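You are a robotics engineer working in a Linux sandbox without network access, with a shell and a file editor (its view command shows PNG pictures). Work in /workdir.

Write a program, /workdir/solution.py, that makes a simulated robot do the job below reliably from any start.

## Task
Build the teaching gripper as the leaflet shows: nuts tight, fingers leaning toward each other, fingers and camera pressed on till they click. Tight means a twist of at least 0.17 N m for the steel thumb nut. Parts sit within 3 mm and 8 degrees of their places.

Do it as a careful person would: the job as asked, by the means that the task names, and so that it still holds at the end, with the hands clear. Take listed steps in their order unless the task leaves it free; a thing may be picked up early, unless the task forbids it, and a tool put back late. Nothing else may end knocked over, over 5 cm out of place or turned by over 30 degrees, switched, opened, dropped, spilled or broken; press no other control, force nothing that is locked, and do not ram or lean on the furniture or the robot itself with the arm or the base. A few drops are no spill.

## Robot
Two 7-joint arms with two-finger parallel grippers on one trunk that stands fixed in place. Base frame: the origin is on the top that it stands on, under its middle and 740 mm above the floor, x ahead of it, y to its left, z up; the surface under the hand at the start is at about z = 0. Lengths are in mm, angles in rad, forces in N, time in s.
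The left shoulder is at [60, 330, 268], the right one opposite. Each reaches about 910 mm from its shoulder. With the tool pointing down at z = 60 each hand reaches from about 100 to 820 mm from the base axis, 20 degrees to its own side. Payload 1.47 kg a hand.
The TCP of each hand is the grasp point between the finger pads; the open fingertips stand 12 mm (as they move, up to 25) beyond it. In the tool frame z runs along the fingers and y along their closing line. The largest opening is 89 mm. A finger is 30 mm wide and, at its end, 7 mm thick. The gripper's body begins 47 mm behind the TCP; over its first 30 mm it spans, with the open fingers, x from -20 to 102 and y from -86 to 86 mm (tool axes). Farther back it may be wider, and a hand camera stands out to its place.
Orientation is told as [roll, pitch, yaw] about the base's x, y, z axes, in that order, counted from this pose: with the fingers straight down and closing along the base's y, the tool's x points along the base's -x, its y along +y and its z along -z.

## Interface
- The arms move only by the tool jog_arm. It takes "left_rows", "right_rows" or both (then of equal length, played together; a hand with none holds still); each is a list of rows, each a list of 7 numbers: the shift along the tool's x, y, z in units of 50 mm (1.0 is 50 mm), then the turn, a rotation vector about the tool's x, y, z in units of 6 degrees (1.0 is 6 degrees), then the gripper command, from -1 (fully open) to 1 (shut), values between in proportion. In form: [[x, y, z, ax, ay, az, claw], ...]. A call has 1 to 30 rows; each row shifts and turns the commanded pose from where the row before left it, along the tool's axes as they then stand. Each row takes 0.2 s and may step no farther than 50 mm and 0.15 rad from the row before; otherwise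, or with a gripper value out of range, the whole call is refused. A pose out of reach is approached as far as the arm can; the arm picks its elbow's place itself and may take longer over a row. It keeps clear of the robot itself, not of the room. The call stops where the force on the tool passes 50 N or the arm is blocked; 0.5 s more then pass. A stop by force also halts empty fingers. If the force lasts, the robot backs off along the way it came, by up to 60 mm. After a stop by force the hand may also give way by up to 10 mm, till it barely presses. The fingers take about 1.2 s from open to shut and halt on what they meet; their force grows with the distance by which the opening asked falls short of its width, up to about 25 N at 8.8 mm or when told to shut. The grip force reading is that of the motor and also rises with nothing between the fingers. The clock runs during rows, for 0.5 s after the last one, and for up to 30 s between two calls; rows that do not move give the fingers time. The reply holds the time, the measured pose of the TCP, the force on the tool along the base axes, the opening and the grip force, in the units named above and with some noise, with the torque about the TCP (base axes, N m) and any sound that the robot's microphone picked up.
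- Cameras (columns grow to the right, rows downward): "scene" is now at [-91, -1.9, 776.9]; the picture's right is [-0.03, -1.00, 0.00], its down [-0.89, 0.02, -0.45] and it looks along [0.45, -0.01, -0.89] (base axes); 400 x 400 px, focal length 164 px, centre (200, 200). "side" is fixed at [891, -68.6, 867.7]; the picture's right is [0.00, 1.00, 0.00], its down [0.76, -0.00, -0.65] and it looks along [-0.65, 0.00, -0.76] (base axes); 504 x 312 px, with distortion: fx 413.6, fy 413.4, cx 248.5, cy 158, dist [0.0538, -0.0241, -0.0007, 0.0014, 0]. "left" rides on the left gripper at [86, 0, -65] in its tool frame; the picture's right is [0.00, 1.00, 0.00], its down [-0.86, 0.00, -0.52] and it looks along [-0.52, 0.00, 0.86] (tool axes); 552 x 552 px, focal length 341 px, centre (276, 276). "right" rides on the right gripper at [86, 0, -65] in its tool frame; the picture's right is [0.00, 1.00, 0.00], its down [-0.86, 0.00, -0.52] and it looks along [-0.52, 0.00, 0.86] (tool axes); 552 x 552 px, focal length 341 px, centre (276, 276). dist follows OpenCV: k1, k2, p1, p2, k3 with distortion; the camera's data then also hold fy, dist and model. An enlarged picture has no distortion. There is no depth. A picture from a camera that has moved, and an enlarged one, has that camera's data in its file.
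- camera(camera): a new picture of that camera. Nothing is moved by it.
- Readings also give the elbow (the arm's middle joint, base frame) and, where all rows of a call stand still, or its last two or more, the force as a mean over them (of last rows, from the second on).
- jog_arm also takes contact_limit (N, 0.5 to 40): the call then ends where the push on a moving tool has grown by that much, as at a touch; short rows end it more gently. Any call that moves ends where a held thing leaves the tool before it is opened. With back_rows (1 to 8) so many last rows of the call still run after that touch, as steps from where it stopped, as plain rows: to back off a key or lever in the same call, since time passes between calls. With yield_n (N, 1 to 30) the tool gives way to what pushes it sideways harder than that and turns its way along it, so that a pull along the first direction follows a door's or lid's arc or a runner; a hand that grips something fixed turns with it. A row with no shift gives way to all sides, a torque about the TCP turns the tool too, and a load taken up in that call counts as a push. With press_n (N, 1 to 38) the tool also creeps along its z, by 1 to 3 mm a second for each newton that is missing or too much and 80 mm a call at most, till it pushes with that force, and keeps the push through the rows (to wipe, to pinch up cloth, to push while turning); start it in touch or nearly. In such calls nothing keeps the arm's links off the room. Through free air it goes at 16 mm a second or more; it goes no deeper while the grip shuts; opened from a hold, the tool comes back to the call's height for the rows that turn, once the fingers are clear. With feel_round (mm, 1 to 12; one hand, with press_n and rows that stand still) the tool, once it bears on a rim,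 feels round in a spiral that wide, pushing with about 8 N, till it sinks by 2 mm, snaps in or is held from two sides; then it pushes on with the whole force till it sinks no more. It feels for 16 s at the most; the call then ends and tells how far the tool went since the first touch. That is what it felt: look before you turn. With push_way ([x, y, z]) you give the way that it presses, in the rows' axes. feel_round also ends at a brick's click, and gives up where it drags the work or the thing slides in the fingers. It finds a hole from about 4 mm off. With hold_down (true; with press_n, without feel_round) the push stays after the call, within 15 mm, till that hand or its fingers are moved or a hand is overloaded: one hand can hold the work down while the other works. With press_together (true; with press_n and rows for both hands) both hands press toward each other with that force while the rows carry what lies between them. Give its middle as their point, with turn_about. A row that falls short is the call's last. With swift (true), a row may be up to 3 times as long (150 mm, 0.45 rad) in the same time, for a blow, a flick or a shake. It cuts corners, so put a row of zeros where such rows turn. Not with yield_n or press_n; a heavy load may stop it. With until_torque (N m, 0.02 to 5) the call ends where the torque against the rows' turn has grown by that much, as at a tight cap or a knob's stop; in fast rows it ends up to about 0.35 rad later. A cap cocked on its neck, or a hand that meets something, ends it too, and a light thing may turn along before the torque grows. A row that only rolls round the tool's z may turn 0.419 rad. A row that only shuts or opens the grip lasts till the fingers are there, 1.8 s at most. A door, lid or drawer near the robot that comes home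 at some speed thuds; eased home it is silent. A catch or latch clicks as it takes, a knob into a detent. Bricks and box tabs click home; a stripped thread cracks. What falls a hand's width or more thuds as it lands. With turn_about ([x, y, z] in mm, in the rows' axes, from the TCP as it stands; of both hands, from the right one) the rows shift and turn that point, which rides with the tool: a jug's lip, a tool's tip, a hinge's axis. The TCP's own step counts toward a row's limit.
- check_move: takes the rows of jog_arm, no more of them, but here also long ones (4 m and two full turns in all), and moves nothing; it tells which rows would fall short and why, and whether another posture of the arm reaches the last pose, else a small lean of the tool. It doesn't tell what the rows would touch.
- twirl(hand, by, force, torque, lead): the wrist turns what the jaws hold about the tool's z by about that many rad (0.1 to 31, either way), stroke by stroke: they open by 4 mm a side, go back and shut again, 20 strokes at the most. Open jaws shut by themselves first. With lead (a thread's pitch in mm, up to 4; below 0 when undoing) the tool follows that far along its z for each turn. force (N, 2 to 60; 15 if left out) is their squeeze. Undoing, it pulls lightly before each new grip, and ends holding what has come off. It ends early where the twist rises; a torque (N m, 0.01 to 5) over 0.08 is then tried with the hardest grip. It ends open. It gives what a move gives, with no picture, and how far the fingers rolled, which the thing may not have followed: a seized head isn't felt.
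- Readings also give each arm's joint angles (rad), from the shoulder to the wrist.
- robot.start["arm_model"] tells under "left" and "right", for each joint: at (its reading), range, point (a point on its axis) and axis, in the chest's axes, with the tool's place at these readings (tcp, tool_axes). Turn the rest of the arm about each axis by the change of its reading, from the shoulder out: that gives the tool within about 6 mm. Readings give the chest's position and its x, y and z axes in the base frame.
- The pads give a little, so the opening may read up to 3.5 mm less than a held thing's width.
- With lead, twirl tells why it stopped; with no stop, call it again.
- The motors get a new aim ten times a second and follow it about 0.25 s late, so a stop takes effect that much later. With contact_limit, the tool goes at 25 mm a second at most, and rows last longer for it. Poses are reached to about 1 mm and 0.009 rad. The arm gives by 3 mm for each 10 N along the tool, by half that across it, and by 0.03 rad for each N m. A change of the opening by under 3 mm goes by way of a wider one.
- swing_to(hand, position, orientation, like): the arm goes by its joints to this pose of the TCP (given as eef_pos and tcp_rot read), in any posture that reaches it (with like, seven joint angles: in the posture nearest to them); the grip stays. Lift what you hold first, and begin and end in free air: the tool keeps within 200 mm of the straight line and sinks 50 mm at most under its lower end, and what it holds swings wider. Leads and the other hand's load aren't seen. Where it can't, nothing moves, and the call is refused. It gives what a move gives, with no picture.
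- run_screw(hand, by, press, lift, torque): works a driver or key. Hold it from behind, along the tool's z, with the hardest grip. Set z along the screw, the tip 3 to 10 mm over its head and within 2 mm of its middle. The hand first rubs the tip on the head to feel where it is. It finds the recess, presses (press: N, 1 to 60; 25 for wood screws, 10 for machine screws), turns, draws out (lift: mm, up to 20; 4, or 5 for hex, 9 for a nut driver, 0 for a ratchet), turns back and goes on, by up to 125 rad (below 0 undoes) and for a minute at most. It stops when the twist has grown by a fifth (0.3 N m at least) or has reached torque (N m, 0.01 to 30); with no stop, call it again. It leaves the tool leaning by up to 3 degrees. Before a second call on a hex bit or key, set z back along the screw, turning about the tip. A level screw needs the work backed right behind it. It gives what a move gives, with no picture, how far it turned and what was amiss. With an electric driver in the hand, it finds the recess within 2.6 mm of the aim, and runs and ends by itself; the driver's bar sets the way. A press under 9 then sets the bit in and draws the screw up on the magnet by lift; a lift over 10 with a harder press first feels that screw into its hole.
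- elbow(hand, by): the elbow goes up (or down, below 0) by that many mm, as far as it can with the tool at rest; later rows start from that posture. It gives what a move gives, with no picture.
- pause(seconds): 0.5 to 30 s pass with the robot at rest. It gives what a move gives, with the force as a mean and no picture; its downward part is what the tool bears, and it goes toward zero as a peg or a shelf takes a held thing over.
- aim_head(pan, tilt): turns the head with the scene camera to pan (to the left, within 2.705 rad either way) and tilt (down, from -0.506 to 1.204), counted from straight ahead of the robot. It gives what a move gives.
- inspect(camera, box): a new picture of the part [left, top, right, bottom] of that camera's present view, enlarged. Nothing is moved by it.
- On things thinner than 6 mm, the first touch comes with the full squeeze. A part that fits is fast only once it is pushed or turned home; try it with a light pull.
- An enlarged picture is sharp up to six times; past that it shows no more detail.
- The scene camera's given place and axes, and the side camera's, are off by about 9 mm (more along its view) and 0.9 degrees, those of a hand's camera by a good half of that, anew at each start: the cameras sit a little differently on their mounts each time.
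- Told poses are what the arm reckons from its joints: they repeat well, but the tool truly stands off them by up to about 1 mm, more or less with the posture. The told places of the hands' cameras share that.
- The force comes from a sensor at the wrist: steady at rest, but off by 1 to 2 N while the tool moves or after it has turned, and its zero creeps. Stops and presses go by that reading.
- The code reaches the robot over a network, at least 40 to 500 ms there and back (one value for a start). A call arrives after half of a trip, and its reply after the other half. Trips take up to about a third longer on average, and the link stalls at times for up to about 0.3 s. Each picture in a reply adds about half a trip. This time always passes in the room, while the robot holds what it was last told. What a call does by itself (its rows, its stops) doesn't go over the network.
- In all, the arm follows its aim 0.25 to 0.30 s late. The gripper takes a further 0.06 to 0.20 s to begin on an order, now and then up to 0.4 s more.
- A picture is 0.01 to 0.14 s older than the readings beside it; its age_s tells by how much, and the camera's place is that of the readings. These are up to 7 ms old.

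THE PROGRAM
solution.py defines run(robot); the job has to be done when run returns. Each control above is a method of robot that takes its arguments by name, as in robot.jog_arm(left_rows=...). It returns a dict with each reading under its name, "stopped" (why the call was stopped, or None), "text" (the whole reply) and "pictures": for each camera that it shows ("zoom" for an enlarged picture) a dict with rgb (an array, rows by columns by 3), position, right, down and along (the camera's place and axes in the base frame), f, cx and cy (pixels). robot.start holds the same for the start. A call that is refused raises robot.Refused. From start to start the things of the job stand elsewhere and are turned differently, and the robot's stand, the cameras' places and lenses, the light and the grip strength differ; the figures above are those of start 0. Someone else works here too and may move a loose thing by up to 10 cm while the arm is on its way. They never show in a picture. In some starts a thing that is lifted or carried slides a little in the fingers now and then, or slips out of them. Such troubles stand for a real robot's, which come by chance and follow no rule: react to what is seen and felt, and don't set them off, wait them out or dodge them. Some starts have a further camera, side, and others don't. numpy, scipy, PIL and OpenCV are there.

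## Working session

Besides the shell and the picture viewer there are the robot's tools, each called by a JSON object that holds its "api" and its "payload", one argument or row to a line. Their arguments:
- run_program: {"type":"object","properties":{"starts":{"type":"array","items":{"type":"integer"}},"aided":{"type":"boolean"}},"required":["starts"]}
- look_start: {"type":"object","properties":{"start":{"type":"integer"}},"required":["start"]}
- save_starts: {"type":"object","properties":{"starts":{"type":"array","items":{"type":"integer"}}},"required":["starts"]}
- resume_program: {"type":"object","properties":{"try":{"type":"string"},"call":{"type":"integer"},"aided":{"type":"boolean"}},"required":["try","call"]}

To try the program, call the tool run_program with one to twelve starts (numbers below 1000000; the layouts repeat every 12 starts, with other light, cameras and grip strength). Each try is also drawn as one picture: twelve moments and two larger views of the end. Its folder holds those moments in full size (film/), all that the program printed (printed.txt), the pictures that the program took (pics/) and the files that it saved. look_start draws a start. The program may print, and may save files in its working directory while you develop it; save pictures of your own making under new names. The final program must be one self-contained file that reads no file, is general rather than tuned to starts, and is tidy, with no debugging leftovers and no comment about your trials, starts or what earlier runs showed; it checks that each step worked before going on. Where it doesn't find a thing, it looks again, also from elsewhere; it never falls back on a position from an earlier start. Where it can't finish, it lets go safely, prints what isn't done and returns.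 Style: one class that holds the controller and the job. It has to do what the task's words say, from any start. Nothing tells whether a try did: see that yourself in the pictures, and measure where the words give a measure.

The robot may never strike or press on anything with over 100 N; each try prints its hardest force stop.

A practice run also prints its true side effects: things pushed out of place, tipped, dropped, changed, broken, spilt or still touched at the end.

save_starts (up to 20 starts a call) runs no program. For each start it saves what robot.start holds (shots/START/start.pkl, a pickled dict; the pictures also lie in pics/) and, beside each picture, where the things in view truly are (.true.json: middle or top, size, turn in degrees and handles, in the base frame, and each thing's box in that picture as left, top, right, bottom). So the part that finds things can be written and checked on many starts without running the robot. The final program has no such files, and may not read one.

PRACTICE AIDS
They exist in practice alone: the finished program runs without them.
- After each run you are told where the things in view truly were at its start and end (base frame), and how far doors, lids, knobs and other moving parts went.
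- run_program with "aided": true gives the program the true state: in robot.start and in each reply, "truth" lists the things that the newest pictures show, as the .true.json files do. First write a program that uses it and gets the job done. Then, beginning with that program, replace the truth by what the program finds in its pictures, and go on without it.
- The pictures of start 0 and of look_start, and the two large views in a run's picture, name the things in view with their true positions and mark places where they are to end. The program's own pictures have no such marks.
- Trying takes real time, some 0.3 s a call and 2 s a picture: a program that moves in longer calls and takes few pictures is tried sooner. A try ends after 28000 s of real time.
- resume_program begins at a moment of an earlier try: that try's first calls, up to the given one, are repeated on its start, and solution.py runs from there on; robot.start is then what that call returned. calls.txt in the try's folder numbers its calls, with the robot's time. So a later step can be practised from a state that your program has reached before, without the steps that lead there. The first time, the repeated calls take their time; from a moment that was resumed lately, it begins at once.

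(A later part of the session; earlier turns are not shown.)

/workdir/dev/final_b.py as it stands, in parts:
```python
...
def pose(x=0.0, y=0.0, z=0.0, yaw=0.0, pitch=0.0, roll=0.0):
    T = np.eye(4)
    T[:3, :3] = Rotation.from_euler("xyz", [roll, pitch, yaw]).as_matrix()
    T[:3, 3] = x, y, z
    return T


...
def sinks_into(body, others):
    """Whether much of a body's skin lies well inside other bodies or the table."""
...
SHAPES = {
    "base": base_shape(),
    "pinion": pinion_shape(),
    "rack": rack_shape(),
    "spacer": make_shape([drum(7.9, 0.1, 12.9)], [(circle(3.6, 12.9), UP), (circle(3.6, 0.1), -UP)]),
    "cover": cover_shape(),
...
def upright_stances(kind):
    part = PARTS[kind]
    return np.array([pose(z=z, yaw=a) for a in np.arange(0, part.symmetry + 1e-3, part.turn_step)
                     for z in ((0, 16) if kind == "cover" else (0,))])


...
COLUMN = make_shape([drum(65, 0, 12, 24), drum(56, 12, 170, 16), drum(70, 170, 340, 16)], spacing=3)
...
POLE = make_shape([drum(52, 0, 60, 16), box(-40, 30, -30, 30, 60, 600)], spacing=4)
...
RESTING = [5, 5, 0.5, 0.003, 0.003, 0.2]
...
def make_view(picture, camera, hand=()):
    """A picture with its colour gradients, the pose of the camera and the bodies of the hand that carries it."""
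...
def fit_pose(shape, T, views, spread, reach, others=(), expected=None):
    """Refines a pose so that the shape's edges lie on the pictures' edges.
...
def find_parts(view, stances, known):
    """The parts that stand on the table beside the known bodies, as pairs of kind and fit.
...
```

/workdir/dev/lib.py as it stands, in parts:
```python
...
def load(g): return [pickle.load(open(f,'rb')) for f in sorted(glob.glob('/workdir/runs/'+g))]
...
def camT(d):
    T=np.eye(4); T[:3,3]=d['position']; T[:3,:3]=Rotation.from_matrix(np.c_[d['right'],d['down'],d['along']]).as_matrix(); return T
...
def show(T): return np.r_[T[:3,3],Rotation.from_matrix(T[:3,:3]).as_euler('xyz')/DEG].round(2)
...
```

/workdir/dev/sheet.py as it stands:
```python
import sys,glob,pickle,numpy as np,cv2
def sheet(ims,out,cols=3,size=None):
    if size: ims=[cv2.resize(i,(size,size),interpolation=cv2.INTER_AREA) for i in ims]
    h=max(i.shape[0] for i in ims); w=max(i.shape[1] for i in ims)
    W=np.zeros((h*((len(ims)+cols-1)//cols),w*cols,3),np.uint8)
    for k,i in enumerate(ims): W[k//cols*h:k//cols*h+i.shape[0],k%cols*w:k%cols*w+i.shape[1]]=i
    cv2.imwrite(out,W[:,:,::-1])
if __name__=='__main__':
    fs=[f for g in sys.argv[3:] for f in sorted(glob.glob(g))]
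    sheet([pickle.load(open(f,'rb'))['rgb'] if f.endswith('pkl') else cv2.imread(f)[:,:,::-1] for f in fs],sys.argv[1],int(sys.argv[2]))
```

```bash
cd /workdir/dev; sed -n 150,419p p3_vis.py; grep -n "COLUMN\|SHOULDER\|POLE" p*.py; cat lib.py
```

```text
            information = J.T @ (J * weight[:, None])
            step = np.linalg.solve(information + prior, J.T @ (weight * offset) - prior @ difference(T, expected))
        T = nudged(T, step)
    close = np.exp(-0.5 * ((offset - J @ step) / (1.2 * width)) ** 2)
    return Fit(T, np.average(clear * close, weights=worth), np.mean([e[3] for e in edges]), worth.sum(), information)


def edge_maps(view, mask=None):
    """For eight directions, how clear an edge lies at or beside each pixel; masked pixels stay neutral."""
    gx, gy = view.slopes
    xx, xy, yy = (gx * gx).sum(2), (gx * gy).sum(2), (gy * gy).sum(2)
    across = [np.sqrt(np.abs(xx * np.cos(a) ** 2 + xy * np.sin(2 * a) + yy * np.sin(a) ** 2))
              for a in np.arange(8, dtype=np.float32) * np.float32(np.pi / 8)]
    strengths = [np.maximum(across[k] - across[k - 4], 0) ** 2 for k in range(8)]
    maps = np.array([cv2.dilate(np.uint8(255 * s / (s + 4.0 ** 2)), np.ones((3, 3))) for s in strengths])
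    if mask is not None:
        maps[:, mask] = NEUTRAL
    return np.pad(maps, ((0, 0), (BORDER, BORDER), (BORDER, BORDER)), constant_values=NEUTRAL)


@functools.lru_cache(maxsize=None)
def template(kind, direction):
    """A fixed number of edge points and their tangents, as seen from afar in this direction."""
    shape = SHAPES[kind]
    points, tangents, rim = facing_edges(shape, shape.middle + 900 * unit(np.array(direction, float)))
    picks = np.repeat(np.arange(len(points)), np.where(rim, 3, 1))
    picks = picks[np.linspace(0, len(picks) - 1, 64 if radius_of(shape) < 120 else 192).astype(int)]
    return np.array([points[picks], points[picks] + 0.1 * tangents[picks]])


def match(kind, view, maps, poses, reach):
    """Slides the shape, in each of the poses, up to reach pixels over the edge maps.

    Gives the best score and place for each pose.
    """
    poses, middle = np.array(poses), SHAPES[kind].middle
    middles = poses[:, :3, :3] @ middle + poses[:, :3, 3]
    directions = np.rint(6 * unit(np.einsum("nji,nj->ni", poses[:, :3, :3], view.camera[:3, 3] - middles)))
    points = np.array([template(kind, tuple(direction)) for direction in directions])
    pixels = project(view, np.einsum("nij,nabj->nabi", poses[:, :3, :3], points) + poses[:, None, None, :3, 3])
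    along = pixels[:, 1] - pixels[:, 0]
    layers = np.rint(np.arctan2(along[..., 0], -along[..., 1]) * 8 / np.pi).astype(int) % 8
    reach, (_, height, width) = int(min(reach, BORDER // 2)), maps.shape
    u, v = np.clip(np.rint(pixels[:, 0]) + BORDER, reach, np.array([width, height]) - reach - 1).astype(int).T
    steps = np.arange(-reach, reach + 1, int(np.clip(1.5 * pixels_per_mm(view, middles[0]), 2, 4)))
    shifts = np.stack(np.meshgrid(steps, steps), -1).reshape(-1, 2)
    cells, offsets = (layers * height + v.T) * width + u.T, shifts @ [1, width]
    scores = np.array([maps.take(row[:, None] + offsets).sum(0, dtype=np.uint16) for row in cells])
    found = project(view, middles) + shifts[scores.argmax(1)]
    poses[:, :3, 3] += on_level(view, found, middles[:, 2:]) - middles
    return scores.max(1) / 255 / cells.shape[1], poses


def best_fit(kind, view, poses, reach, spread):
    """The best fit of a shape that lies, in one of the poses, within reach pixels of where that pose has it."""
    scores, found = match(kind, view, edge_maps(view), poses, reach)
    first = 2 + 1.5 / pixels_per_mm(view, found[0][:3, 3])
    fits = [fit_pose(SHAPES[kind], found[i], [view], spread, first) for i in np.argsort(-scores)[:3]]
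    return max(fits, key=lambda fit: fit.score)


def find_leaflet(view):
    poses = [pose(x, y, 0, a * DEG) for a in range(-24, 25, 3) for x in range(400, 601, 66)
             for y in range(-240, 241, 80)]
    rough = best_fit("leaflet", view, poses, 30, [30, 30, 2, 0.001, 0.005, 0.1]).pose
    fits = [fit_pose(SHAPES["leaflet"], rough @ pose(x, yaw=a * DEG), [view], [30, 30, 2, 0.001, 0.005, 0.1], 3)
            for x in (-12, -6, 0, 6) for a in (-1, 0, 1)]
    return max(fits, key=lambda fit: fit.score)


def shrunk(view, zoom):
    rgb = cv2.resize(view.rgb, None, fx=zoom, fy=zoom, interpolation=cv2.INTER_AREA)
    cx, cy = (view.centre + 0.5) * zoom
    return make_view({"rgb": rgb, "f": view.f * zoom, "cx": cx, "cy": cy}, view.camera, view.hand)


def held_fit(kind, expected, pivot, view):
    """The fit of a held part that may have slid down along z, or turned about y at the pivot."""
    shape = SHAPES[kind]
    steady = fit_pose(shape, expected, [view], [0.4, 0.3, 1, 0.005, 0.02, 0.01], 1.5)
    if steady.score > PARTS[kind].close_score + 0.15:
        return steady
    slips = list(itertools.product(np.arange(-6, 16, 1.5), np.arange(-70, 71, 3.5) * DEG))
    poses = [pose(*(pivot - fall * UP), pitch=turn) @ pose(*-pivot) @ expected for fall, turn in slips]
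    small = shrunk(view, min(1.0, 1.5 / pixels_per_mm(view, expected[:3, 3])))
    scores, _ = match(kind, small, edge_maps(small), poses, 0)
    fits = [fit_pose(shape, poses[i], [view], [0.4 + 4 * abs(slips[i][1]), 0.3, 3, 0.01, 0.04, 0.01], 1.5)
            for i in np.argsort(-scores)[:16]]
    slid = max(fits, key=evidence)
    return slid if slid.score > steady.score + 0.08 else steady


def sighting(carrier, slopes, view, fit, floor):
    """What a fit tells of a camera's mount: how its carrier stands, the pose of the thing in the camera, a weight.

    slopes is how the carrier moves with each joint; it is None where the thing seen is the carrier itself.
    """
    covariance = 0.3 * np.linalg.inv(fit.information + 1e-6 * np.eye(6)) + np.diag(np.repeat(floor, 3) ** 2)
    return carrier, slopes, inverse(view.camera) @ fit.pose, np.linalg.cholesky(np.linalg.inv(covariance)).T


def fit_mount(sightings, mount, mount_spread, base, base_spread):
    """The camera's mount, the base's pose and the joints' offsets that agree best with the sightings."""
    def misfit(x):
        errors = [x / spread]
        for carrier, slopes, seen, weight in sightings:
            at = carrier if slopes is None else nudged(carrier, slopes @ x[12:])
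            thing = carrier if slopes is None else nudged(base, x[6:12])
            errors.append(weight @ difference(at @ nudged(mount, x[:6]) @ seen, thing))
        return np.concatenate(errors)

    spread = np.r_[np.repeat(mount_spread, 3), base_spread, np.full(7, 0.005)]
    x = least_squares(misfit, np.zeros(19), x_scale=np.minimum(spread, 1), loss="soft_l1", f_scale=2).x
    return nudged(mount, x[:6]), nudged(base, x[6:12]), x[12:]


def covered(view, bodies, margin):
    """The pixels in which the bodies hide the table, or which show it at a slant or outside the work area."""
    side = len(view.rgb)
    ticks = (np.arange(side // 4) + 0.5) * side / (side // 4) - 0.5
    ground = on_level(view, np.stack(np.meshgrid(ticks, ticks), -1).reshape(-1, 2), 0.0)
    mask = ((ground[:, :2] < WORK_AREA[0]) | (ground[:, :2] > WORK_AREA[1])).any(1)
    mask |= unit(view.camera[:3, 3] - ground)[:, 2] < STEEP
    mask[~mask] = hidden(ground[~mask], view.camera[:3, 3], bodies, margin)
    return cv2.resize(mask.reshape(side // 4, -1).astype(np.float32), (side, side)) > 0.3


def has_colour(kind, rgb, table):
    """Which of these colours could be the part's, given the table's colour."""
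    red, green, blue = np.moveaxis(np.log((rgb + 5.0) / (table + 5.0)), -1, 0)
    colour, (low, high) = np.stack([green, red - green, blue - green], -1), np.transpose(PARTS[kind].colour)
    return ((colour > low) & (colour < high)).all(-1)


def colour_fits(kind, T, view, table, others):
    """Whether the picture has the part's colour where this pose puts it."""
    shape = SHAPES[kind]
    points = apply(T, shape.skin[::len(shape.skin) // 100])
    pixels = project(view, points[~hidden(points, view.camera[:3, 3], others + [(shape, T)], -0.7)])
    pixels = pixels[((pixels > 0) & (pixels < len(view.rgb) - 1)).all(1)]
    return len(pixels) >= 8 and bool(has_colour(kind, np.median(sample(view.rgb, pixels), axis=0), table))


def share_hidden(body, eye, others):
    shape, T = body
    return hidden(apply(T, shape.skin[::4]), eye, others, 0.0).mean()


def in_line(first, second, eye):
    """Whether one of two bodies mostly covers the other, as seen from the eye."""
    return any(hidden(eye + 3 * (apply(T, shape.skin[::4]) - eye), eye, [other], 0.5).mean() > 0.45
               for (shape, T), other in ((first, second), (second, first)))


def evidence(fit):
    return (fit.score - 0.42) * np.sqrt(fit.count)


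def find_parts(view, stances, known):
    """The parts that stand on the table beside the known bodies, as pairs of kind and fit.

    stances gives, for each kind sought, the poses about the origin in which it may stand.
    """
    known = [*known, *view.hand]
    mask = covered(view, known, 1.5)
    if mask.all():
        return []
    maps, table = edge_maps(view, mask), np.median(view.rgb[~mask], axis=0)
    busy = maps[:, BORDER:-BORDER, BORDER:-BORDER].max(0) > 190
    cell = int(np.clip(view.f * min(0.14, 48 / view.camera[2, 3]), 40, 140))
    candidates = []
    for top, left in itertools.product(range(0, len(busy), cell), repeat=2):
        if busy[top:top + cell, left:left + cell].sum() < 25:
            continue
        for kind, poses in stances.items():
            poses = poses.copy()
            middles = poses[:, :3, :3] @ SHAPES[kind].middle + poses[:, :3, 3]
            poses[:, :3, 3] += on_level(view, [[left + cell / 2, top + cell / 2]], middles[:, 2:]) - middles
            scores, poses = match(kind, view, maps, poses, 0.6 * cell)
            candidates += [(scores[i], kind, poses[i]) for i in np.argsort(-scores)[:3] if scores[i] > 0.5]
    fits, tried = [], []
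    for score, kind, T in sorted(candidates, key=lambda candidate: -candidate[0]):
        middle = apply(T, SHAPES[kind].middle)
        rivals = [best for best, other, at in tried if other == kind and np.linalg.norm(at - middle) < 15]
        if len(rivals) < 4 and score > max(rivals, default=0) - 0.08 and colour_fits(kind, T, view, table, known):
            tried.append((score, kind, middle))
            fits.append((kind, fit_pose(SHAPES[kind], T, [view], RESTING, 2.5, known)))
    found = []
    for kind, fit in sorted(fits, key=lambda pair: -evidence(pair[1])):
        body = SHAPES[kind], fit.pose
        if (convincing(kind, fit) and not sinks_into(body, known)
                and not any(in_line(body, (SHAPES[other], rival.pose), view.camera[:3, 3]) for other, rival in found)):
            found.append((kind, fit))
    return found


def convincing(kind, fit):
    return fit.score > PARTS[kind].score and fit.seen > 0.65


def unexplained(view, bodies, mask):
    """The view's edge maps without the masked pixels and the edges of the known bodies."""
    maps = edge_maps(view, mask)
    marks = np.zeros_like(maps)
    for body in bodies:
        points, tangents, _, _ = visible_edges(*body, view, [other for other in bodies if other is not body])
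        pixels, normals = edge_lines(view, body[1], points, tangents)
        u, v = np.rint(pixels).astype(int).T + BORDER
        for beside in (-1, 0, 1):
            marks[np.rint(np.arctan2(normals[:, 1], normals[:, 0]) * 8 / np.pi + beside).astype(int) % 8, v, u] = 1
    marks = np.array([cv2.dilate(layer, np.ones((5, 5))) for layer in marks])
    return np.where(marks, np.minimum(maps, NEUTRAL), maps)


@functools.lru_cache(maxsize=None)
def tumbles(kind):
    """Poses of a part that is turned every way about its middle at the origin."""
    part, centred = PARTS[kind], pose(*-SHAPES[kind].middle)
    heights = np.linspace(1, 0.55 if kind == "cover" else -1, 150 if kind == "cover" else 450)
    turns = [pose(yaw=a) @ centred for a in np.arange(0, part.symmetry + 1e-3, (4 if kind == "cover" else 10) * DEG)]
    return np.vstack([pose(yaw=2.4 * i, pitch=np.arccos(z)) @ turns for i, z in enumerate(heights)])


def find_tumbled(kind, views, furniture, things, around):
    """The likeliest fits of a part that lies any way up, on or against the known bodies, near a point."""
    shape, radius, bodies = SHAPES[kind], radius_of(SHAPES[kind]), furniture + things
    scale = np.clip(55 / radius, 0.4, 1.4)
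    smalls = [shrunk(view, scale / pixels_per_mm(view, around)) for view in views]
    cells = np.mgrid[-160:161:5, -160:161:5, 5:100:5].reshape(3, -1).T + [*around[:2], 0]
    maps, tables, signs = [], [], []
    for small in smalls:
        mask = covered(small, [*furniture, *small.hand], 2)
        maps.append(unexplained(small, things, mask))
        tables.append(np.median(small.rgb[~covered(small, [*bodies, *small.hand], 2)], axis=0))
        coloured = cv2.dilate(np.uint8(has_colour(kind, small.rgb, tables[-1])), np.ones((5, 5)))
        busy = np.float32(coloured * (maps[-1][:, BORDER:-BORDER, BORDER:-BORDER].max(0) > 170))
        density = cv2.GaussianBlur(busy, (0, 0), 0.5 * radius * scale)
        shown = ~hidden(cells, small.camera[:3, 3], things, -2)
        signs.append(shown * sample(density, project(small, cells).reshape(65, -1, 2)).ravel() + 0.05)
    votes, fits = np.prod(signs, axis=0), []
    for _ in range(6):
        cell, first = cells[votes.argmax()], np.argmax([sign[votes.argmax()] for sign in signs])
        votes[np.linalg.norm((cells - cell) * [1, 1, 0.4], axis=1) < 0.8 * radius + 8] = 0
        scores, poses = match(kind, smalls[first], maps[first], pose(*cell) @ tumbles(kind), (0.6 * radius + 6) * scale)
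        rays = unit(poses[:, :3, :3] @ shape.middle + poses[:, :3, 3] - views[first].camera[:3, 3])
        poses = [pose(*depth * rays[i]) @ poses[i] for i in np.argsort(-scores)[:40] for depth in range(-36, 37, 3)]
        scores = sum(match(kind, small, layers, poses, 2)[0] for small, layers in zip(smalls, maps)).reshape(40, -1)
        tries = [fit_pose(shape, poses[25 * i + scores[i].argmax()], views, TUMBLED, 1.5 + 1.5 / scale, bodies)
                 for i in np.argsort(-scores.max(1))[:6]]
        fits.append(max(tries, key=lambda fit: evidence(fit) - 9 * sinks_into((shape, fit.pose), bodies)))
    found = []
    for fit in sorted(fits, key=evidence, reverse=True):
        if (fit.score > PARTS[kind].score - 0.08 and fit.seen > 0.4
                and not sinks_into((shape, fit.pose), bodies)
                and not any(in_line((shape, fit.pose), (shape, other.pose), views[0].camera[:3, 3]) for other in found)
                and sum(colour_fits(kind, fit.pose, *both, bodies) for both in zip(views, tables)) > 1):
            found.append(fit)
    return found


def any_way_up(kind, T, views, bodies):
    """The best fit among a pose and its quarter turns about the part's own axes."""
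    shape, fits = SHAPES[kind], []
    for turn in Rotation.create_group("O").as_matrix():
        about = pose(*shape.skin.mean(0) - turn @ shape.skin.mean(0))
        about[:3, :3] = turn
        fits.append(fit_pose(shape, T @ about, views, TUMBLED, 3, bodies))
    return max(fits, key=evidence)


p2_shapes.py:188:COLUMN = make_shape([drum(65, 0, 12, 24), drum(56, 12, 170, 16), drum(70, 170, 340, 16)], spacing=3)
p2_shapes.py:189:SHOULDER = make_shape([drum(125, 190, 345, 16)], spacing=6)
p2_shapes.py:190:POLE = make_shape([drum(52, 0, 60, 16), box(-40, 30, -30, 30, 60, 600)], spacing=4)
p6_job.py:56:        self.furniture = [(POLE, pose())] + [(COLUMN, pose(*arm.points[0, :2])) for arm in self.arms.values()]
p6_job.py:353:        shoulders = [(SHOULDER, pose(*arm.points[0, :2])) for arm in self.arms.values()]
import glob,pickle,sys,os
os.environ["OMP_NUM_THREADS"]="1"; os.environ["OPENBLAS_NUM_THREADS"]="1"
for _f in sorted(glob.glob('/workdir/dev/p[0-9]_*.py')): exec(compile(open(_f).read(),_f,'exec'))
sys.path.insert(0,'/workdir/dev')
from sheet import sheet
np.set_printoptions(precision=3,suppress=True,linewidth=200)
NOM=np.eye(4); NOM[:3,:3]=np.array([[0,1,0],[-.8557,0,-.5175],[-.5175,0,.8557]]).T; NOM[:3,:3]=Rotation.from_matrix(NOM[:3,:3]).as_matrix(); NOM[:3,3]=86,0,-65
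def load(g): return [pickle.load(open(f,'rb')) for f in sorted(glob.glob('/workdir/runs/'+g))]
def toolT(d,key='tool'):
    T=np.eye(4); T[:3,3],T[:3,:3]=d[key]; return T
def camT(d):
    T=np.eye(4); T[:3,3]=d['position']; T[:3,:3]=Rotation.from_matrix(np.c_[d['right'],d['down'],d['along']]).as_matrix(); return T
def draw(view,items,others=(),k=1):
    im=cv2.resize(view.rgb,None,fx=k,fy=k,interpolation=cv2.INTER_CUBIC)
    for sh,T in items:
        p,t,rim,_=visible_edges(sh,T,view,others)
        for (u,v),r in zip((project(view,apply(T,p))+.5)*k-.5,rim):
            cv2.circle(im,(int(round(u)),int(round(v))),1 if k>1 or view.f>700 else 0,(0,255,0) if r else (255,0,255),-1)
    return im
def tri(views,pix):
    A=np.zeros((3,3)); b=np.zeros(3)
    for v,p in zip(views,pix):
        d=unit(v.camera[:3,:3]@np.r_[(np.array(p)-v.centre)/v.f,1]); M=np.eye(3)-np.outer(d,d); A+=M; b+=M@v.camera[:3,3]
    X=np.linalg.solve(A,b); return X
def show(T): return np.r_[T[:3,3],Rotation.from_matrix(T[:3,:3]).as_euler('xyz')/DEG].round(2)
def thaw(v):
    if isinstance(v, tuple):
        if v[0] == "@shape": return {**SHAPES, "POLE": POLE, "COLUMN": COLUMN}[v[1]]
        if v[0] == "@nt": return globals()[v[1]](*map(thaw, v[2]))
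        return (list if v[0] == "@list" else tuple)(map(thaw, v[1]))
    if isinstance(v, dict): return {k: thaw(x) for k, x in v.items()}
    return v
def builder(run,call):
    b=Builder.__new__(Builder); b.put_at, b.first_seen, b.taken_from = np.zeros(3), [], pose(); vars(b).update(thaw(pickle.load(open('/workdir/runs/%s/state_%04d.pkl'%(run,call),'rb')))); return b
```

```bash
cd /workdir; sed -n 125,150p runs/026_start105/calls.txt | tr '\n' ';'; sed -n 1,150p dev/p3_vis.py
```

```text
125 306.8 s check_move;126 312.8 s jog_arm;127 312.9 s camera;128 318.0 s jog_arm;129 318.3 s check_move;130 322.7 s jog_arm;131 322.8 s inspect;132 328.0 s check_move;133 332.4 s jog_arm;134 332.6 s camera;135 335.3 s check_move;136 338.5 s jog_arm;137 338.6 s camera;138 341.3 s inspect;139 341.9 s check_move;140 347.1 s jog_arm;141 347.3 s camera;142 349.8 s inspect;143 350.5 s check_move;144 357.1 s jog_arm;145 358.7 s jog_arm;146 358.9 s camera;147 360.9 s inspect;148 361.1 s check_move;149 367.8 s jog_arm;150 370.2 s jog_arm;# ---------------------------------------------------------------- seeing

View = namedtuple("View", "rgb slopes camera f centre hand")
Fit = namedtuple("Fit", "pose score seen count information")

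WORK_AREA = np.array([[20.0, -620.0], [700.0, 620.0]])
RESTING = [5, 5, 0.5, 0.003, 0.003, 0.2]
TUMBLED = [5, 5, 5, 0.2, 0.2, 0.2]
STEEP = 0.6
NEUTRAL = 90
BORDER = 300
COLOUR_AXES = np.float32([[0.33, 0.34, 0.33], [0.7, 0.0, -0.7], [-0.5, 1.0, -0.5]])


def make_view(picture, camera, hand=()):
    """A picture with its colour gradients, the pose of the camera and the bodies of the hand that carries it."""
    rgb = np.asarray(picture["rgb"], np.uint8)
    smooth = cv2.GaussianBlur(rgb.astype(np.float32), (0, 0), 0.8) @ COLOUR_AXES.T
    gain = 160 / (cv2.blur(cv2.blur(smooth[..., 0], (51, 51)), (51, 51))[..., None] + 30)
    slopes = [cv2.Scharr(smooth, cv2.CV_32F, i, 1 - i) / 32 * gain for i in (1, 0)]
    return View(rgb, slopes, camera, picture["f"], np.array([picture["cx"], picture["cy"]]) - 0.5, hand)


def project(view, points):
    local = apply(inverse(view.camera), points)
    return view.centre + view.f * local[..., :2] / np.maximum(local[..., 2:], 1.0)


def on_level(view, pixels, z):
    """Where the rays through these pixels meet the level plane at height z."""
    flat = (np.asarray(pixels, float) - view.centre) / view.f
    rays = np.concatenate([flat, np.ones(flat.shape[:-1] + (1,))], -1) @ view.camera[:3, :3].T
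    return view.camera[:3, 3] + rays * (z - view.camera[2, 3]) / np.minimum(rays[..., 2:], -1e-3)


def sample(image, pixels):
    grid = pixels.reshape(len(pixels), -1, 2).astype(np.float32)
    values = cv2.remap(image, grid, None, cv2.INTER_LINEAR, borderMode=cv2.BORDER_CONSTANT)
    return values.reshape(pixels.shape[:-1] + image.shape[2:])


def hidden(points, eye, bodies, margin):
    """Which points lie behind one of the bodies (shape, pose), grown by the margin."""
    out = np.zeros(len(points), bool)
    for shape, T in bodies:
        back = inverse(T)
        local, source = apply(back, points), apply(back, eye)
        aside = np.linalg.norm(np.cross(unit(local - source), shape.middle - source), axis=1)
        near = np.flatnonzero(aside < radius_of(shape) + 3)
        for sides in shape.planes if len(near) else ():
            a = local[near] @ sides[:, :3].T + sides[:, 3] - margin
            b = sides[:, :3] @ source + sides[:, 3] - margin
            t = a / np.where(np.abs(a - b) < 1e-9, 1e-9, a - b)
            enter = np.where(a > 0, np.where(b > 0, 2.0, t), 0.0).max(1)
            out[near] |= enter < np.where((a <= 0) & (b > 0), t, 1.0).min(1)
    return out


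def facing_edges(shape, eye):
    """The edge points that show from this place, their tangents, and which of them lie on an outline."""
    rays = unit(eye - shape.points)
    facing = np.einsum("nij,nj->ni", shape.faces, rays) > 0
    rim = facing[:, 0] ^ facing[:, 1]
    keep = rim | (facing.all(1) & shape.sharp)
    outward = unit(shape.faces[keep].sum(1))
    across = unit(np.cross(shape.tangents[keep], rays[keep]))
    across *= np.sign((across * outward).sum(1, keepdims=True))
    rim, tangents = rim[keep], shape.tangents[keep]
    points = shape.points[keep] + shape.radii[keep, None] * np.where(rim[:, None], across, outward)
    keep = ~hidden(points, eye, [(shape, np.eye(4))], -0.1 - 0.45 * shape.radii.max())
    return points[keep], tangents[keep], rim[keep]


def visible_edges(shape, T, view, others=()):
    """The facing edges of a posed shape that lie in a view and that nothing hides, and their share of all."""
    eye = view.camera[:3, 3]
    points, tangents, rim = facing_edges(shape, apply(inverse(T), eye))
    world = apply(T, points)
    pixels = project(view, world)
    keep = (pixels > 3).all(1) & (pixels < np.array(view.rgb.shape[1::-1]) - 4).all(1)
    keep[keep] = ~hidden(world[keep], eye, [*others, *view.hand], 0.6)
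    return points[keep], tangents[keep], rim[keep], keep.mean()


def pixels_per_mm(view, point):
    return view.f / max(apply(inverse(view.camera), point)[2], 60.0)


def edge_lines(view, T, points, tangents):
    """Pixels and unit normals of posed edge points."""
    pixels = project(view, apply(T, points))
    along = unit(project(view, apply(T, points + 0.1 * tangents)) - pixels)
    return pixels, along[..., ::-1] * [1, -1]


def nearest_edges(view, pixels, normals, reach):
    """Offsets along the normals to the likeliest edges in the picture, and how clear those are (0 to 1)."""
    steps = np.linspace(-1, 1, 41) * (2 * reach + 2)
    grid = pixels[:, None] + normals[:, None] * steps[None, :, None]
    gx, gy = (sample(slope, grid) for slope in view.slopes)
    nx, ny = normals[:, 0, None, None], normals[:, 1, None, None]
    across = np.linalg.norm(gx * nx + gy * ny, axis=2)
    strength = np.maximum(across - np.linalg.norm(gx * ny - gy * nx, axis=2), 0)
    left, middle, right = across[:, :-2], across[:, 1:-1], across[:, 2:]
    merit = np.sqrt(strength[:, 1:-1]) * ((middle > left) & (middle >= right))
    best = (merit * np.exp(-0.5 * (steps[1:-1] / reach) ** 2)).argmax(1)
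    at = np.arange(len(pixels)), best
    bend = np.maximum(2 * middle[at] - left[at] - right[at], 1e-6)
    offsets = steps[best + 1] + np.clip((right[at] - left[at]) / bend, -1, 1) * (steps[1] - steps[0]) / 2
    return offsets, merit[at] ** 4 / (merit[at] ** 4 + 2.5 ** 2)


def fit_pose(shape, T, views, spread, reach, others=(), expected=None):
    """Refines a pose so that the shape's edges lie on the pictures' edges.

    spread is how far each of the six pose values may be off the expected pose;
    reach is how far (mm) an edge is sought at first.
    """
    expected = T if expected is None else expected
    prior = np.diag(1 / np.asarray(spread, float) ** 2)
    scales = [pixels_per_mm(view, apply(T, shape.middle)) for view in views]
    finest = [max(1.0, 0.2 * scale) for scale in scales]
    rounds = 4 + int(max(0.0, np.log(reach * scales[0] / finest[0]) / np.log(1.35)))
    for turn in range(rounds):
        if turn % 3 == 0:
            edges = [visible_edges(shape, T, view, others) for view in views]
        slopes, offsets, weights, widths, rims = [], [], [], [], []
        for view, scale, fine, (points, tangents, rim, _) in zip(views, scales, finest, edges):
            if len(points) < 8:
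                continue
            width = max(fine, reach * scale / 1.35 ** turn)
            pixels, normals = edge_lines(view, T, points, tangents)
            offset, clear = nearest_edges(view, pixels, normals, width)
            world = apply(T, points)
            local = apply(inverse(view.camera), world)
            slope = np.c_[normals, -(normals * local[:, :2]).sum(1) / local[:, 2]] * view.f / local[:, 2:]
            slope = slope @ view.camera[:3, :3].T
            slopes.append(np.c_[slope, np.cross(world - T[:3, 3], slope)])
            offsets.append(offset)
            weights.append(clear)
            widths.append(np.full(len(points), width))
            rims.append(np.where(rim, 1.0, 0.4))
        if not slopes:
            return Fit(T, 0.0, 0.0, 0.0, np.zeros((6, 6)))
        J, offset, clear, width, worth = map(np.concatenate, (slopes, offsets, weights, widths, rims))
        step = np.zeros(6)
        for _ in range(4):
            agree = 1 / (1 + ((offset - J @ step) / width) ** 2) ** 2
            weight = clear * worth * agree / width ** 2 * min(1.0, 150 / len(J))
            information = J.T @ (J * weight[:, None])
```

```bash
cd /workdir/dev; grep -n -A8 "def sinks_into\|def distance" p*.py; cat p5_plan.py; grep -n -B1 -A6 '"rack"' p2_shapes.py | head -60
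```

```text
p1_geo.py:156:def distance(bodies, points, far=30.0):
p1_geo.py-157-    """About how near the points come to the bodies, up to far; below zero inside them."""
p1_geo.py-158-    least = far
p1_geo.py-159-    for shape, T in bodies:
p1_geo.py-160-        local = apply(inverse(T), points)
p1_geo.py-161-        local = local[((local > shape.corners.min(0) - least) & (local < shape.corners.max(0) + least)).all(1)]
p1_geo.py-162-        for sides in shape.planes if len(local) else ():
p1_geo.py-163-            least = min(least, (sides[:, :3] @ local.T + sides[:, 3:]).max(0).min())
p1_geo.py-164-        if least < 0:
--
p1_geo.py:169:def sinks_into(body, others):
p1_geo.py-170-    """Whether much of a body's skin lies well inside other bodies or the table."""
p1_geo.py-171-    points = apply(body[1], body[0].skin)
p1_geo.py-172-    inside = points[:, 2] < -2.5
p1_geo.py-173-    for shape, T in others:
p1_geo.py-174-        local = apply(inverse(T), points)
p1_geo.py-175-        for sides in shape.planes:
p1_geo.py-176-            inside |= (local @ sides[:, :3].T + sides[:, 3]).max(1) < -2
p1_geo.py-177-    return inside.mean() > 0.06
# ---------------------------------------------------------------- planning grasps

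# A grip is a pair of opposite faces: the turns of the hand that close on them, their distance,
# their middle, their half width and half height, and how much worse than the best grip it is.
Grip = namedtuple("Grip", "turns width middle half cost")
Grasp = namedtuple("Grasp", "pose width opening cost")
Plan = namedtuple("Plan", "cost hand grasp pick place")

ALONG_X = [pose(yaw=np.pi / 2), pose(yaw=-np.pi / 2)]
ALONG_Y = [pose(), pose(yaw=np.pi)]
ALONG_Z = [pose(roll=np.pi / 2), pose(roll=-np.pi / 2)]
GRIPS = {
    "pinion": [Grip(ALONG_Y[:1], 39.2, (0, 0, 6), (4.5, 4.5), 0), Grip(ALONG_Z[:1], 12, (0, 0, 6), (10, 10), 0.5)],
    "rack": [Grip(ALONG_Y, 16, (0, 0, 17), (8, 8), 0), Grip(ALONG_X, 16, (0, 0, 20), (8, 5), 0.6),
             Grip(ALONG_X, 18.9, (-24.55, 45, 6), (10, 4), 3)],
    "spacer": [Grip(ALONG_Y[:1], 16, (0, 0, 6.5), (1.5, 6.5), 0), Grip(ALONG_Z[:1], 13, (0, 0, 6.5), (6, 6), 0.5)],
    "cover": [Grip(ALONG_X[:1], 80, (0, 0, 2.5), (14, 2.5), 0)],
    "nut": [Grip(ALONG_Y[:1], 24.4, (0, 0, 10), (2, 5.5), 0), Grip(ALONG_Z, 16, (0, 0, 8), (7, 7), 0.5)],
    "finger": [Grip(ALONG_X, 22, (0, 0, 12), (11, 7), 0), Grip(ALONG_X, 20, (0, 7, 36), (7, 12), 0.8),
               Grip(ALONG_Y, 24, (0, 0, 10), (10, 9), 1), Grip(ALONG_Z, 68, (0, 10, 34), (6, 3), 1)],
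    "tip": [Grip(ALONG_Y[:1], 17, (0, 0, 14), (10, 9), 0), Grip(ALONG_X[:1], 23, (0, 0, 14), (8, 9), 0.2),
            Grip(ALONG_Z, 24, (0, 0, 12), (11, 8), 0.5)],
    "camera": [Grip(ALONG_X[:1], 24, (0, 0, 12), (14, 9), 0), Grip(ALONG_Y[:1], 42, (0, 0, 12), (11, 9), 0.2),
               Grip(ALONG_Z, 30.1, (0, 0, 15), (5, 5), 1)],
}


def skin_of(bodies, around=None, reach=0.0):
    points = np.vstack([apply(T, shape.skin) for shape, T in bodies])
    if around is None:
        return points
    return points[np.linalg.norm(points[:, :2] - around[:2], axis=1) < reach + points[:, 2]]


def hand_clearance(T, opening, points):
    """The room that the hand leaves to the table and the points; its coarser parts need more."""
    jaws, links = hand_bodies(T, opening)
    room = min(26, 2 * lowest(*jaws) - 2, lowest(*links) - 4, lowest(HAND_CAMERA, T) - 4)
    for body, margin in ((jaws, 0), (links, 2), ((HAND_CAMERA, T), 4)):
        if room > -1:
            room = min(room, distance([body], points, max(room, 0) + margin) - margin)
    return room


@functools.lru_cache(maxsize=None)
def grasps_of(kind):
    """The ways to hold a part, best first, as poses of the hand in the part's frame."""
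    grasps = []
    for grip in GRIPS[kind]:
        face = np.array(list(itertools.product(np.linspace(-1, 1, 7), [0], np.linspace(-1, 1, 9))))
        face *= grip.half[0], 0, grip.half[1]
        for pitch, aside, depth in itertools.product(np.r_[-180:180:15, -22, 22], (0, 4, -4, 8, -8, 12, -12),
                                                     (1, 2.4, 4, 7, 10)):
            T = pose(pitch=pitch * DEG) @ pose(aside, 0, -depth)
            x, _, z = apply(inverse(T), face).T
            share = ((np.abs(x) < 14.1) & (z > 1.9)).mean()
            cost = grip.cost + 3 * (1 - share) ** 2 + 0.06 * abs(aside) + 0.03 * (10 - depth)
            grasps += [Grasp(pose(*grip.middle) @ turn @ T @ pose(z=fingertip(grip.width)), grip.width,
                             min(grip.width + slack, WIDEST), cost + extra)
                       for turn in grip.turns for slack, extra in ((10, 0), (5, 0.7)) if share > 0.3]
    return sorted(grasps, key=lambda grasp: grasp.cost)


def hold_finder(arm, kind, poses, bodies):
    """A function that gives the cheapest way for the arm to hold a part at one of the poses with a given grasp."""
    stances = np.vstack([T @ symmetries(kind) for T in poses])
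    points, awkward = skin_of(bodies, stances[0, :3, 3], 110), {}

    def best_hold(grasp, limit):
        holds, best = stances @ grasp.pose, (np.inf, None)
        key = grasp.pose[:3, :3].tobytes()
        if key not in awkward:
            fitting = np.flatnonzero((holds[:, 2, 2] > np.cos(70 * DEG)) & (np.abs(holds[:, 2, 1]) < 0.85))
            awkward[key] = sorted(
                (1.5 * tilt_of(holds[i]) + 4 * abs(holds[i, 2, 1]) + reaching_cost(arm, holds[i])
                 + 2 * share_hidden((SHAPES[kind], stances[i]), apply(holds[i], [-86, 0, 100]), bodies), i)
                for i in fitting)
        for cost, i in awkward[key]:
            if cost >= limit:
                break
            room = min(hand_clearance(holds[i], grasp.opening, points), column_room(arm, holds[i], grasp.opening))
            cost += 0.2 * max(5 - room, 0) ** 2 + 0.02 * max(15 - room, 0)
            if room > 0.6 and cost < limit and distance(hand_bodies(holds[i], grasp.width)[:1], points) > 0.6:
                limit, best = cost - 0.1, (cost, holds[i])
        return best

    return best_hold


def plan_move(arms, kind, start, goals, bodies, limit):
    """The cheapest way for one of the arms to take a part from its pose to one of the goals, or None."""
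    finders = {hand: [hold_finder(arm, kind, poses, bodies) for poses in ([start], goals)]
               for hand, arm in arms.items()}
    plan = None
    for grasp, (hand, (at_start, at_goal)) in itertools.product(grasps_of(kind), finders.items()):
        cost = grasp.cost + np.linalg.norm(start[:2, 3] - arms[hand].points[0, :2]) / 400
        pick_cost, pick = at_start(grasp, limit - cost)
        if pick is None:
            continue
        place_cost, place = at_goal(grasp, limit - cost - pick_cost)
        if place is not None and distance(hand_bodies(grasp.pose, grasp.width + 3), SHAPES[kind].skin) > 0:
            plan = Plan(cost + pick_cost + place_cost, hand, grasp, pick, place)
            limit = plan.cost - 0.3
    return plan


def handy_poses(arm, kind, spot, stance, bodies):
    """The poses, just over a spot, from which to put a part down: if it lies, with room to lean over its ends."""
    poses = [pose(*spot, 9, a * DEG) @ stance for a in range(0, 360, 45)]
    if stance[2, 2] > 0.99:
        return poses[:1 + int(PARTS[kind].symmetry / (46 * DEG))]
    points = skin_of(bodies)

    def leaning_cost(way):
        lean = pose(*spot, 40, np.arctan2(way[1], way[0]), 55 * DEG)
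        return reaching_cost(arm, lean) + 0.2 * max(15 - hand_clearance(lean, 35, points), 0)

    return sorted(poses, key=lambda T: leaning_cost(T[:3, 2]) + 0.5 * min(leaning_cost(-T[:3, 2]), 5))[:2]


def pinch_point(shape, T, width):
    """The middle of the patch where the pads touch a part that has this pose in the hand."""
    points = apply(T, shape.skin)
    between = points[(np.abs(points[:, 0]) < 15) & (np.abs(points[:, 2] + fingertip(width) - 18) < 20)]
    return between[np.abs(between[:, 1]) > np.abs(between[:, 1]).max() - 1].mean(0) if len(between) else points.mean(0)


def way_out(body, T, width, points):
    """The level shift that frees a grasped part from under or beside other things, and the lift that follows it."""
    shape, stance = body
    lift = 60 * (T[:3, 2] if lowest(*body) < 25 and tilt_of(T) < 35 * DEG else UP)

    def room(shift):
        slide = [pose(*(shift * share + 2 * UP)) for share in (0.3, 0.6, 1)]
        rise = [pose(*(shift + 2 * UP + lift * share)) for share in np.linspace(0, 1, 13)]
        return min([distance([(shape, step @ stance)], points) for step in rise]
                   + [distance([(shape, step @ stance)], points) + 2 for step in slide]
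                   + [hand_clearance(step @ T, width, points) + 2 for step in slide + rise[::3]])

    best = np.zeros(3)
    for length in (4, 8, 14, 22, 35) if lowest(*body) < 25 else ():
        if room(best) > 2.5:
            break
        best = max([best, *circle(length, 0, count=12)], key=room)
    return best, lift


63-    "pinion": pinion_shape(),
64:    "rack": rack_shape(),
65-    "spacer": make_shape([drum(7.9, 0.1, 12.9)], [(circle(3.6, 12.9), UP), (circle(3.6, 0.1), -UP)]),
66-    "cover": cover_shape(),
67-    "nut": make_shape([drum(9, 0, 4.9), drum(12.3, 4.9, 16)], [(circle(3.5, 16), UP), (circle(3.5, 0), -UP)]),
68-    "finger": make_shape([box(-11, 11, -12, 12, 0, 19.8, 0.6), tenon(7, 4, 50, 68, y=13),
69-                          loft(rectangle(10, 11, 19.8), rectangle(10, 7, 50, y=13))]),
70-    "tip": make_shape([box(-11.5, 11.5, -8.5, 8.5, 0, 24, 0.8)], [(rectangle(7.8, 4.8, 0), -UP)]),
--
85-    "pinion": Part(TOOTH_ANGLE, 7 * DEG, 0.45, 0.52, [(-0.9, 0.5), (-0.2, 0.2), (-0.7, 0.1)]),
86:    "rack": Part(2 * np.pi, 4 * DEG, 0.5, 0.56, [(-0.7, 0.5), (-0.3, 0.0), (0.08, 0.5)]),
87-    "spacer": Part(0.0, 1.0, 0.62, 0.68, [(-1.2, 0.1), (-0.45, 0.0), (0.32, 0.9)]),
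88-    "cover": Part(np.pi, 2 * DEG, 0.66, 0.72, [(-0.8, 0.2), (0.12, 0.6), (-1.2, 0.1)]),
89-    "nut": Part(0.0, 1.0, 0.6, 0.5, [(-0.8, 0.7), (-0.35, 0.05), (0.0, 0.55)]),
90-    "finger": Part(2 * np.pi, 10 * DEG, 0.6, 0.62, [(-0.9, 0.1), (-0.3, 0.02), (0.12, 0.55)]),
91-    "tip": Part(np.pi, 12 * DEG, 0.68, 0.72, [(-2.6, -0.35), (-0.25, 0.1), (-0.05, 0.45)]),
92-    "camera": Part(np.pi, 9 * DEG, 0.65, 0.66, [(-2.6, -0.3), (-0.25, 0.1), (-0.05, 0.45)]),
```

```bash
cd /workdir/dev; cat > t_105.py <<'E'
from lib import *
import json
from PIL import Image
furn=[(POLE,pose()),(COLUMN,pose(60,330)),(COLUMN,pose(60,-330))]
def V(n,run='026_start105'):
    f=f'/workdir/runs/{run}/pics/{n}.png'; j=json.load(open(f[:-4]+'.json')); j['rgb']=np.array(Image.open(f).convert('RGB'))
    return make_view(j,camT(j))
if __name__=='__main__':
  for n in ['155_left','159_zoom','163_left','166_left','170_left','176_left','183_zoom','209_left']:
    v=V(n)
    for name,k in (('none',[]),('furn',furn)):
        r=find_parts(v,{'rack':upright_stances('rack')},k)
        print(n,name,[(show(f.pose),round(f.score,2),round(f.seen,2),sinks_into((SHAPES['rack'],f.pose),furn)) for _,f in r])
        for _,f in r:
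            if name=='none':
                g=fit_pose(SHAPES['rack'],f.pose,[v],RESTING,2.5,furn); print('     with furn',round(g.score,2),round(g.seen,2))
E
python t_105.py
```

```text
155_left none [(array([173.17, 208.17,   0.16,   0.05,   0.02,   8.52]), np.float64(0.56), np.float64(1.0), np.False_)]
     with furn 0.56 1.0
155_left furn [(array([173.17, 208.17,   0.16,   0.05,   0.02,   8.52]), np.float64(0.56), np.float64(1.0), np.False_)]
159_zoom none []
159_zoom furn []
163_left none [(array([142.07, 261.5 ,   0.04,   0.03,   0.03,  -0.34]), np.float64(0.53), np.float64(1.0), np.True_)]
     with furn 0.54 0.85
163_left furn [(array([142.17, 261.36,   0.04,   0.02,   0.03,  -0.48]), np.float64(0.54), np.float64(0.85), np.False_)]
166_left none [(array([141.59, 260.68,   0.03,   0.03,   0.02,  -0.31]), np.float64(0.53), np.float64(1.0), np.True_)]
     with furn 0.52 0.85
166_left furn []
170_left none []
170_left furn []
176_left none [(array([136.28, 259.69,   0.12,   0.02,   0.02,   0.32]), np.float64(0.57), np.float64(1.0), np.True_)]
     with furn 0.61 0.62
176_left furn []
183_zoom none [(array([144.02, 267.83,   0.  ,   0.01,  -0.  ,  -0.42]), np.float64(0.56), np.float64(1.0), np.False_)]
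     with furn 0.69 0.71
183_zoom furn [(array([144.03, 267.82,   0.  ,   0.01,  -0.  ,  -0.39]), np.float64(0.69), np.float64(0.71), np.False_)]
209_left none []
209_left furn []
```

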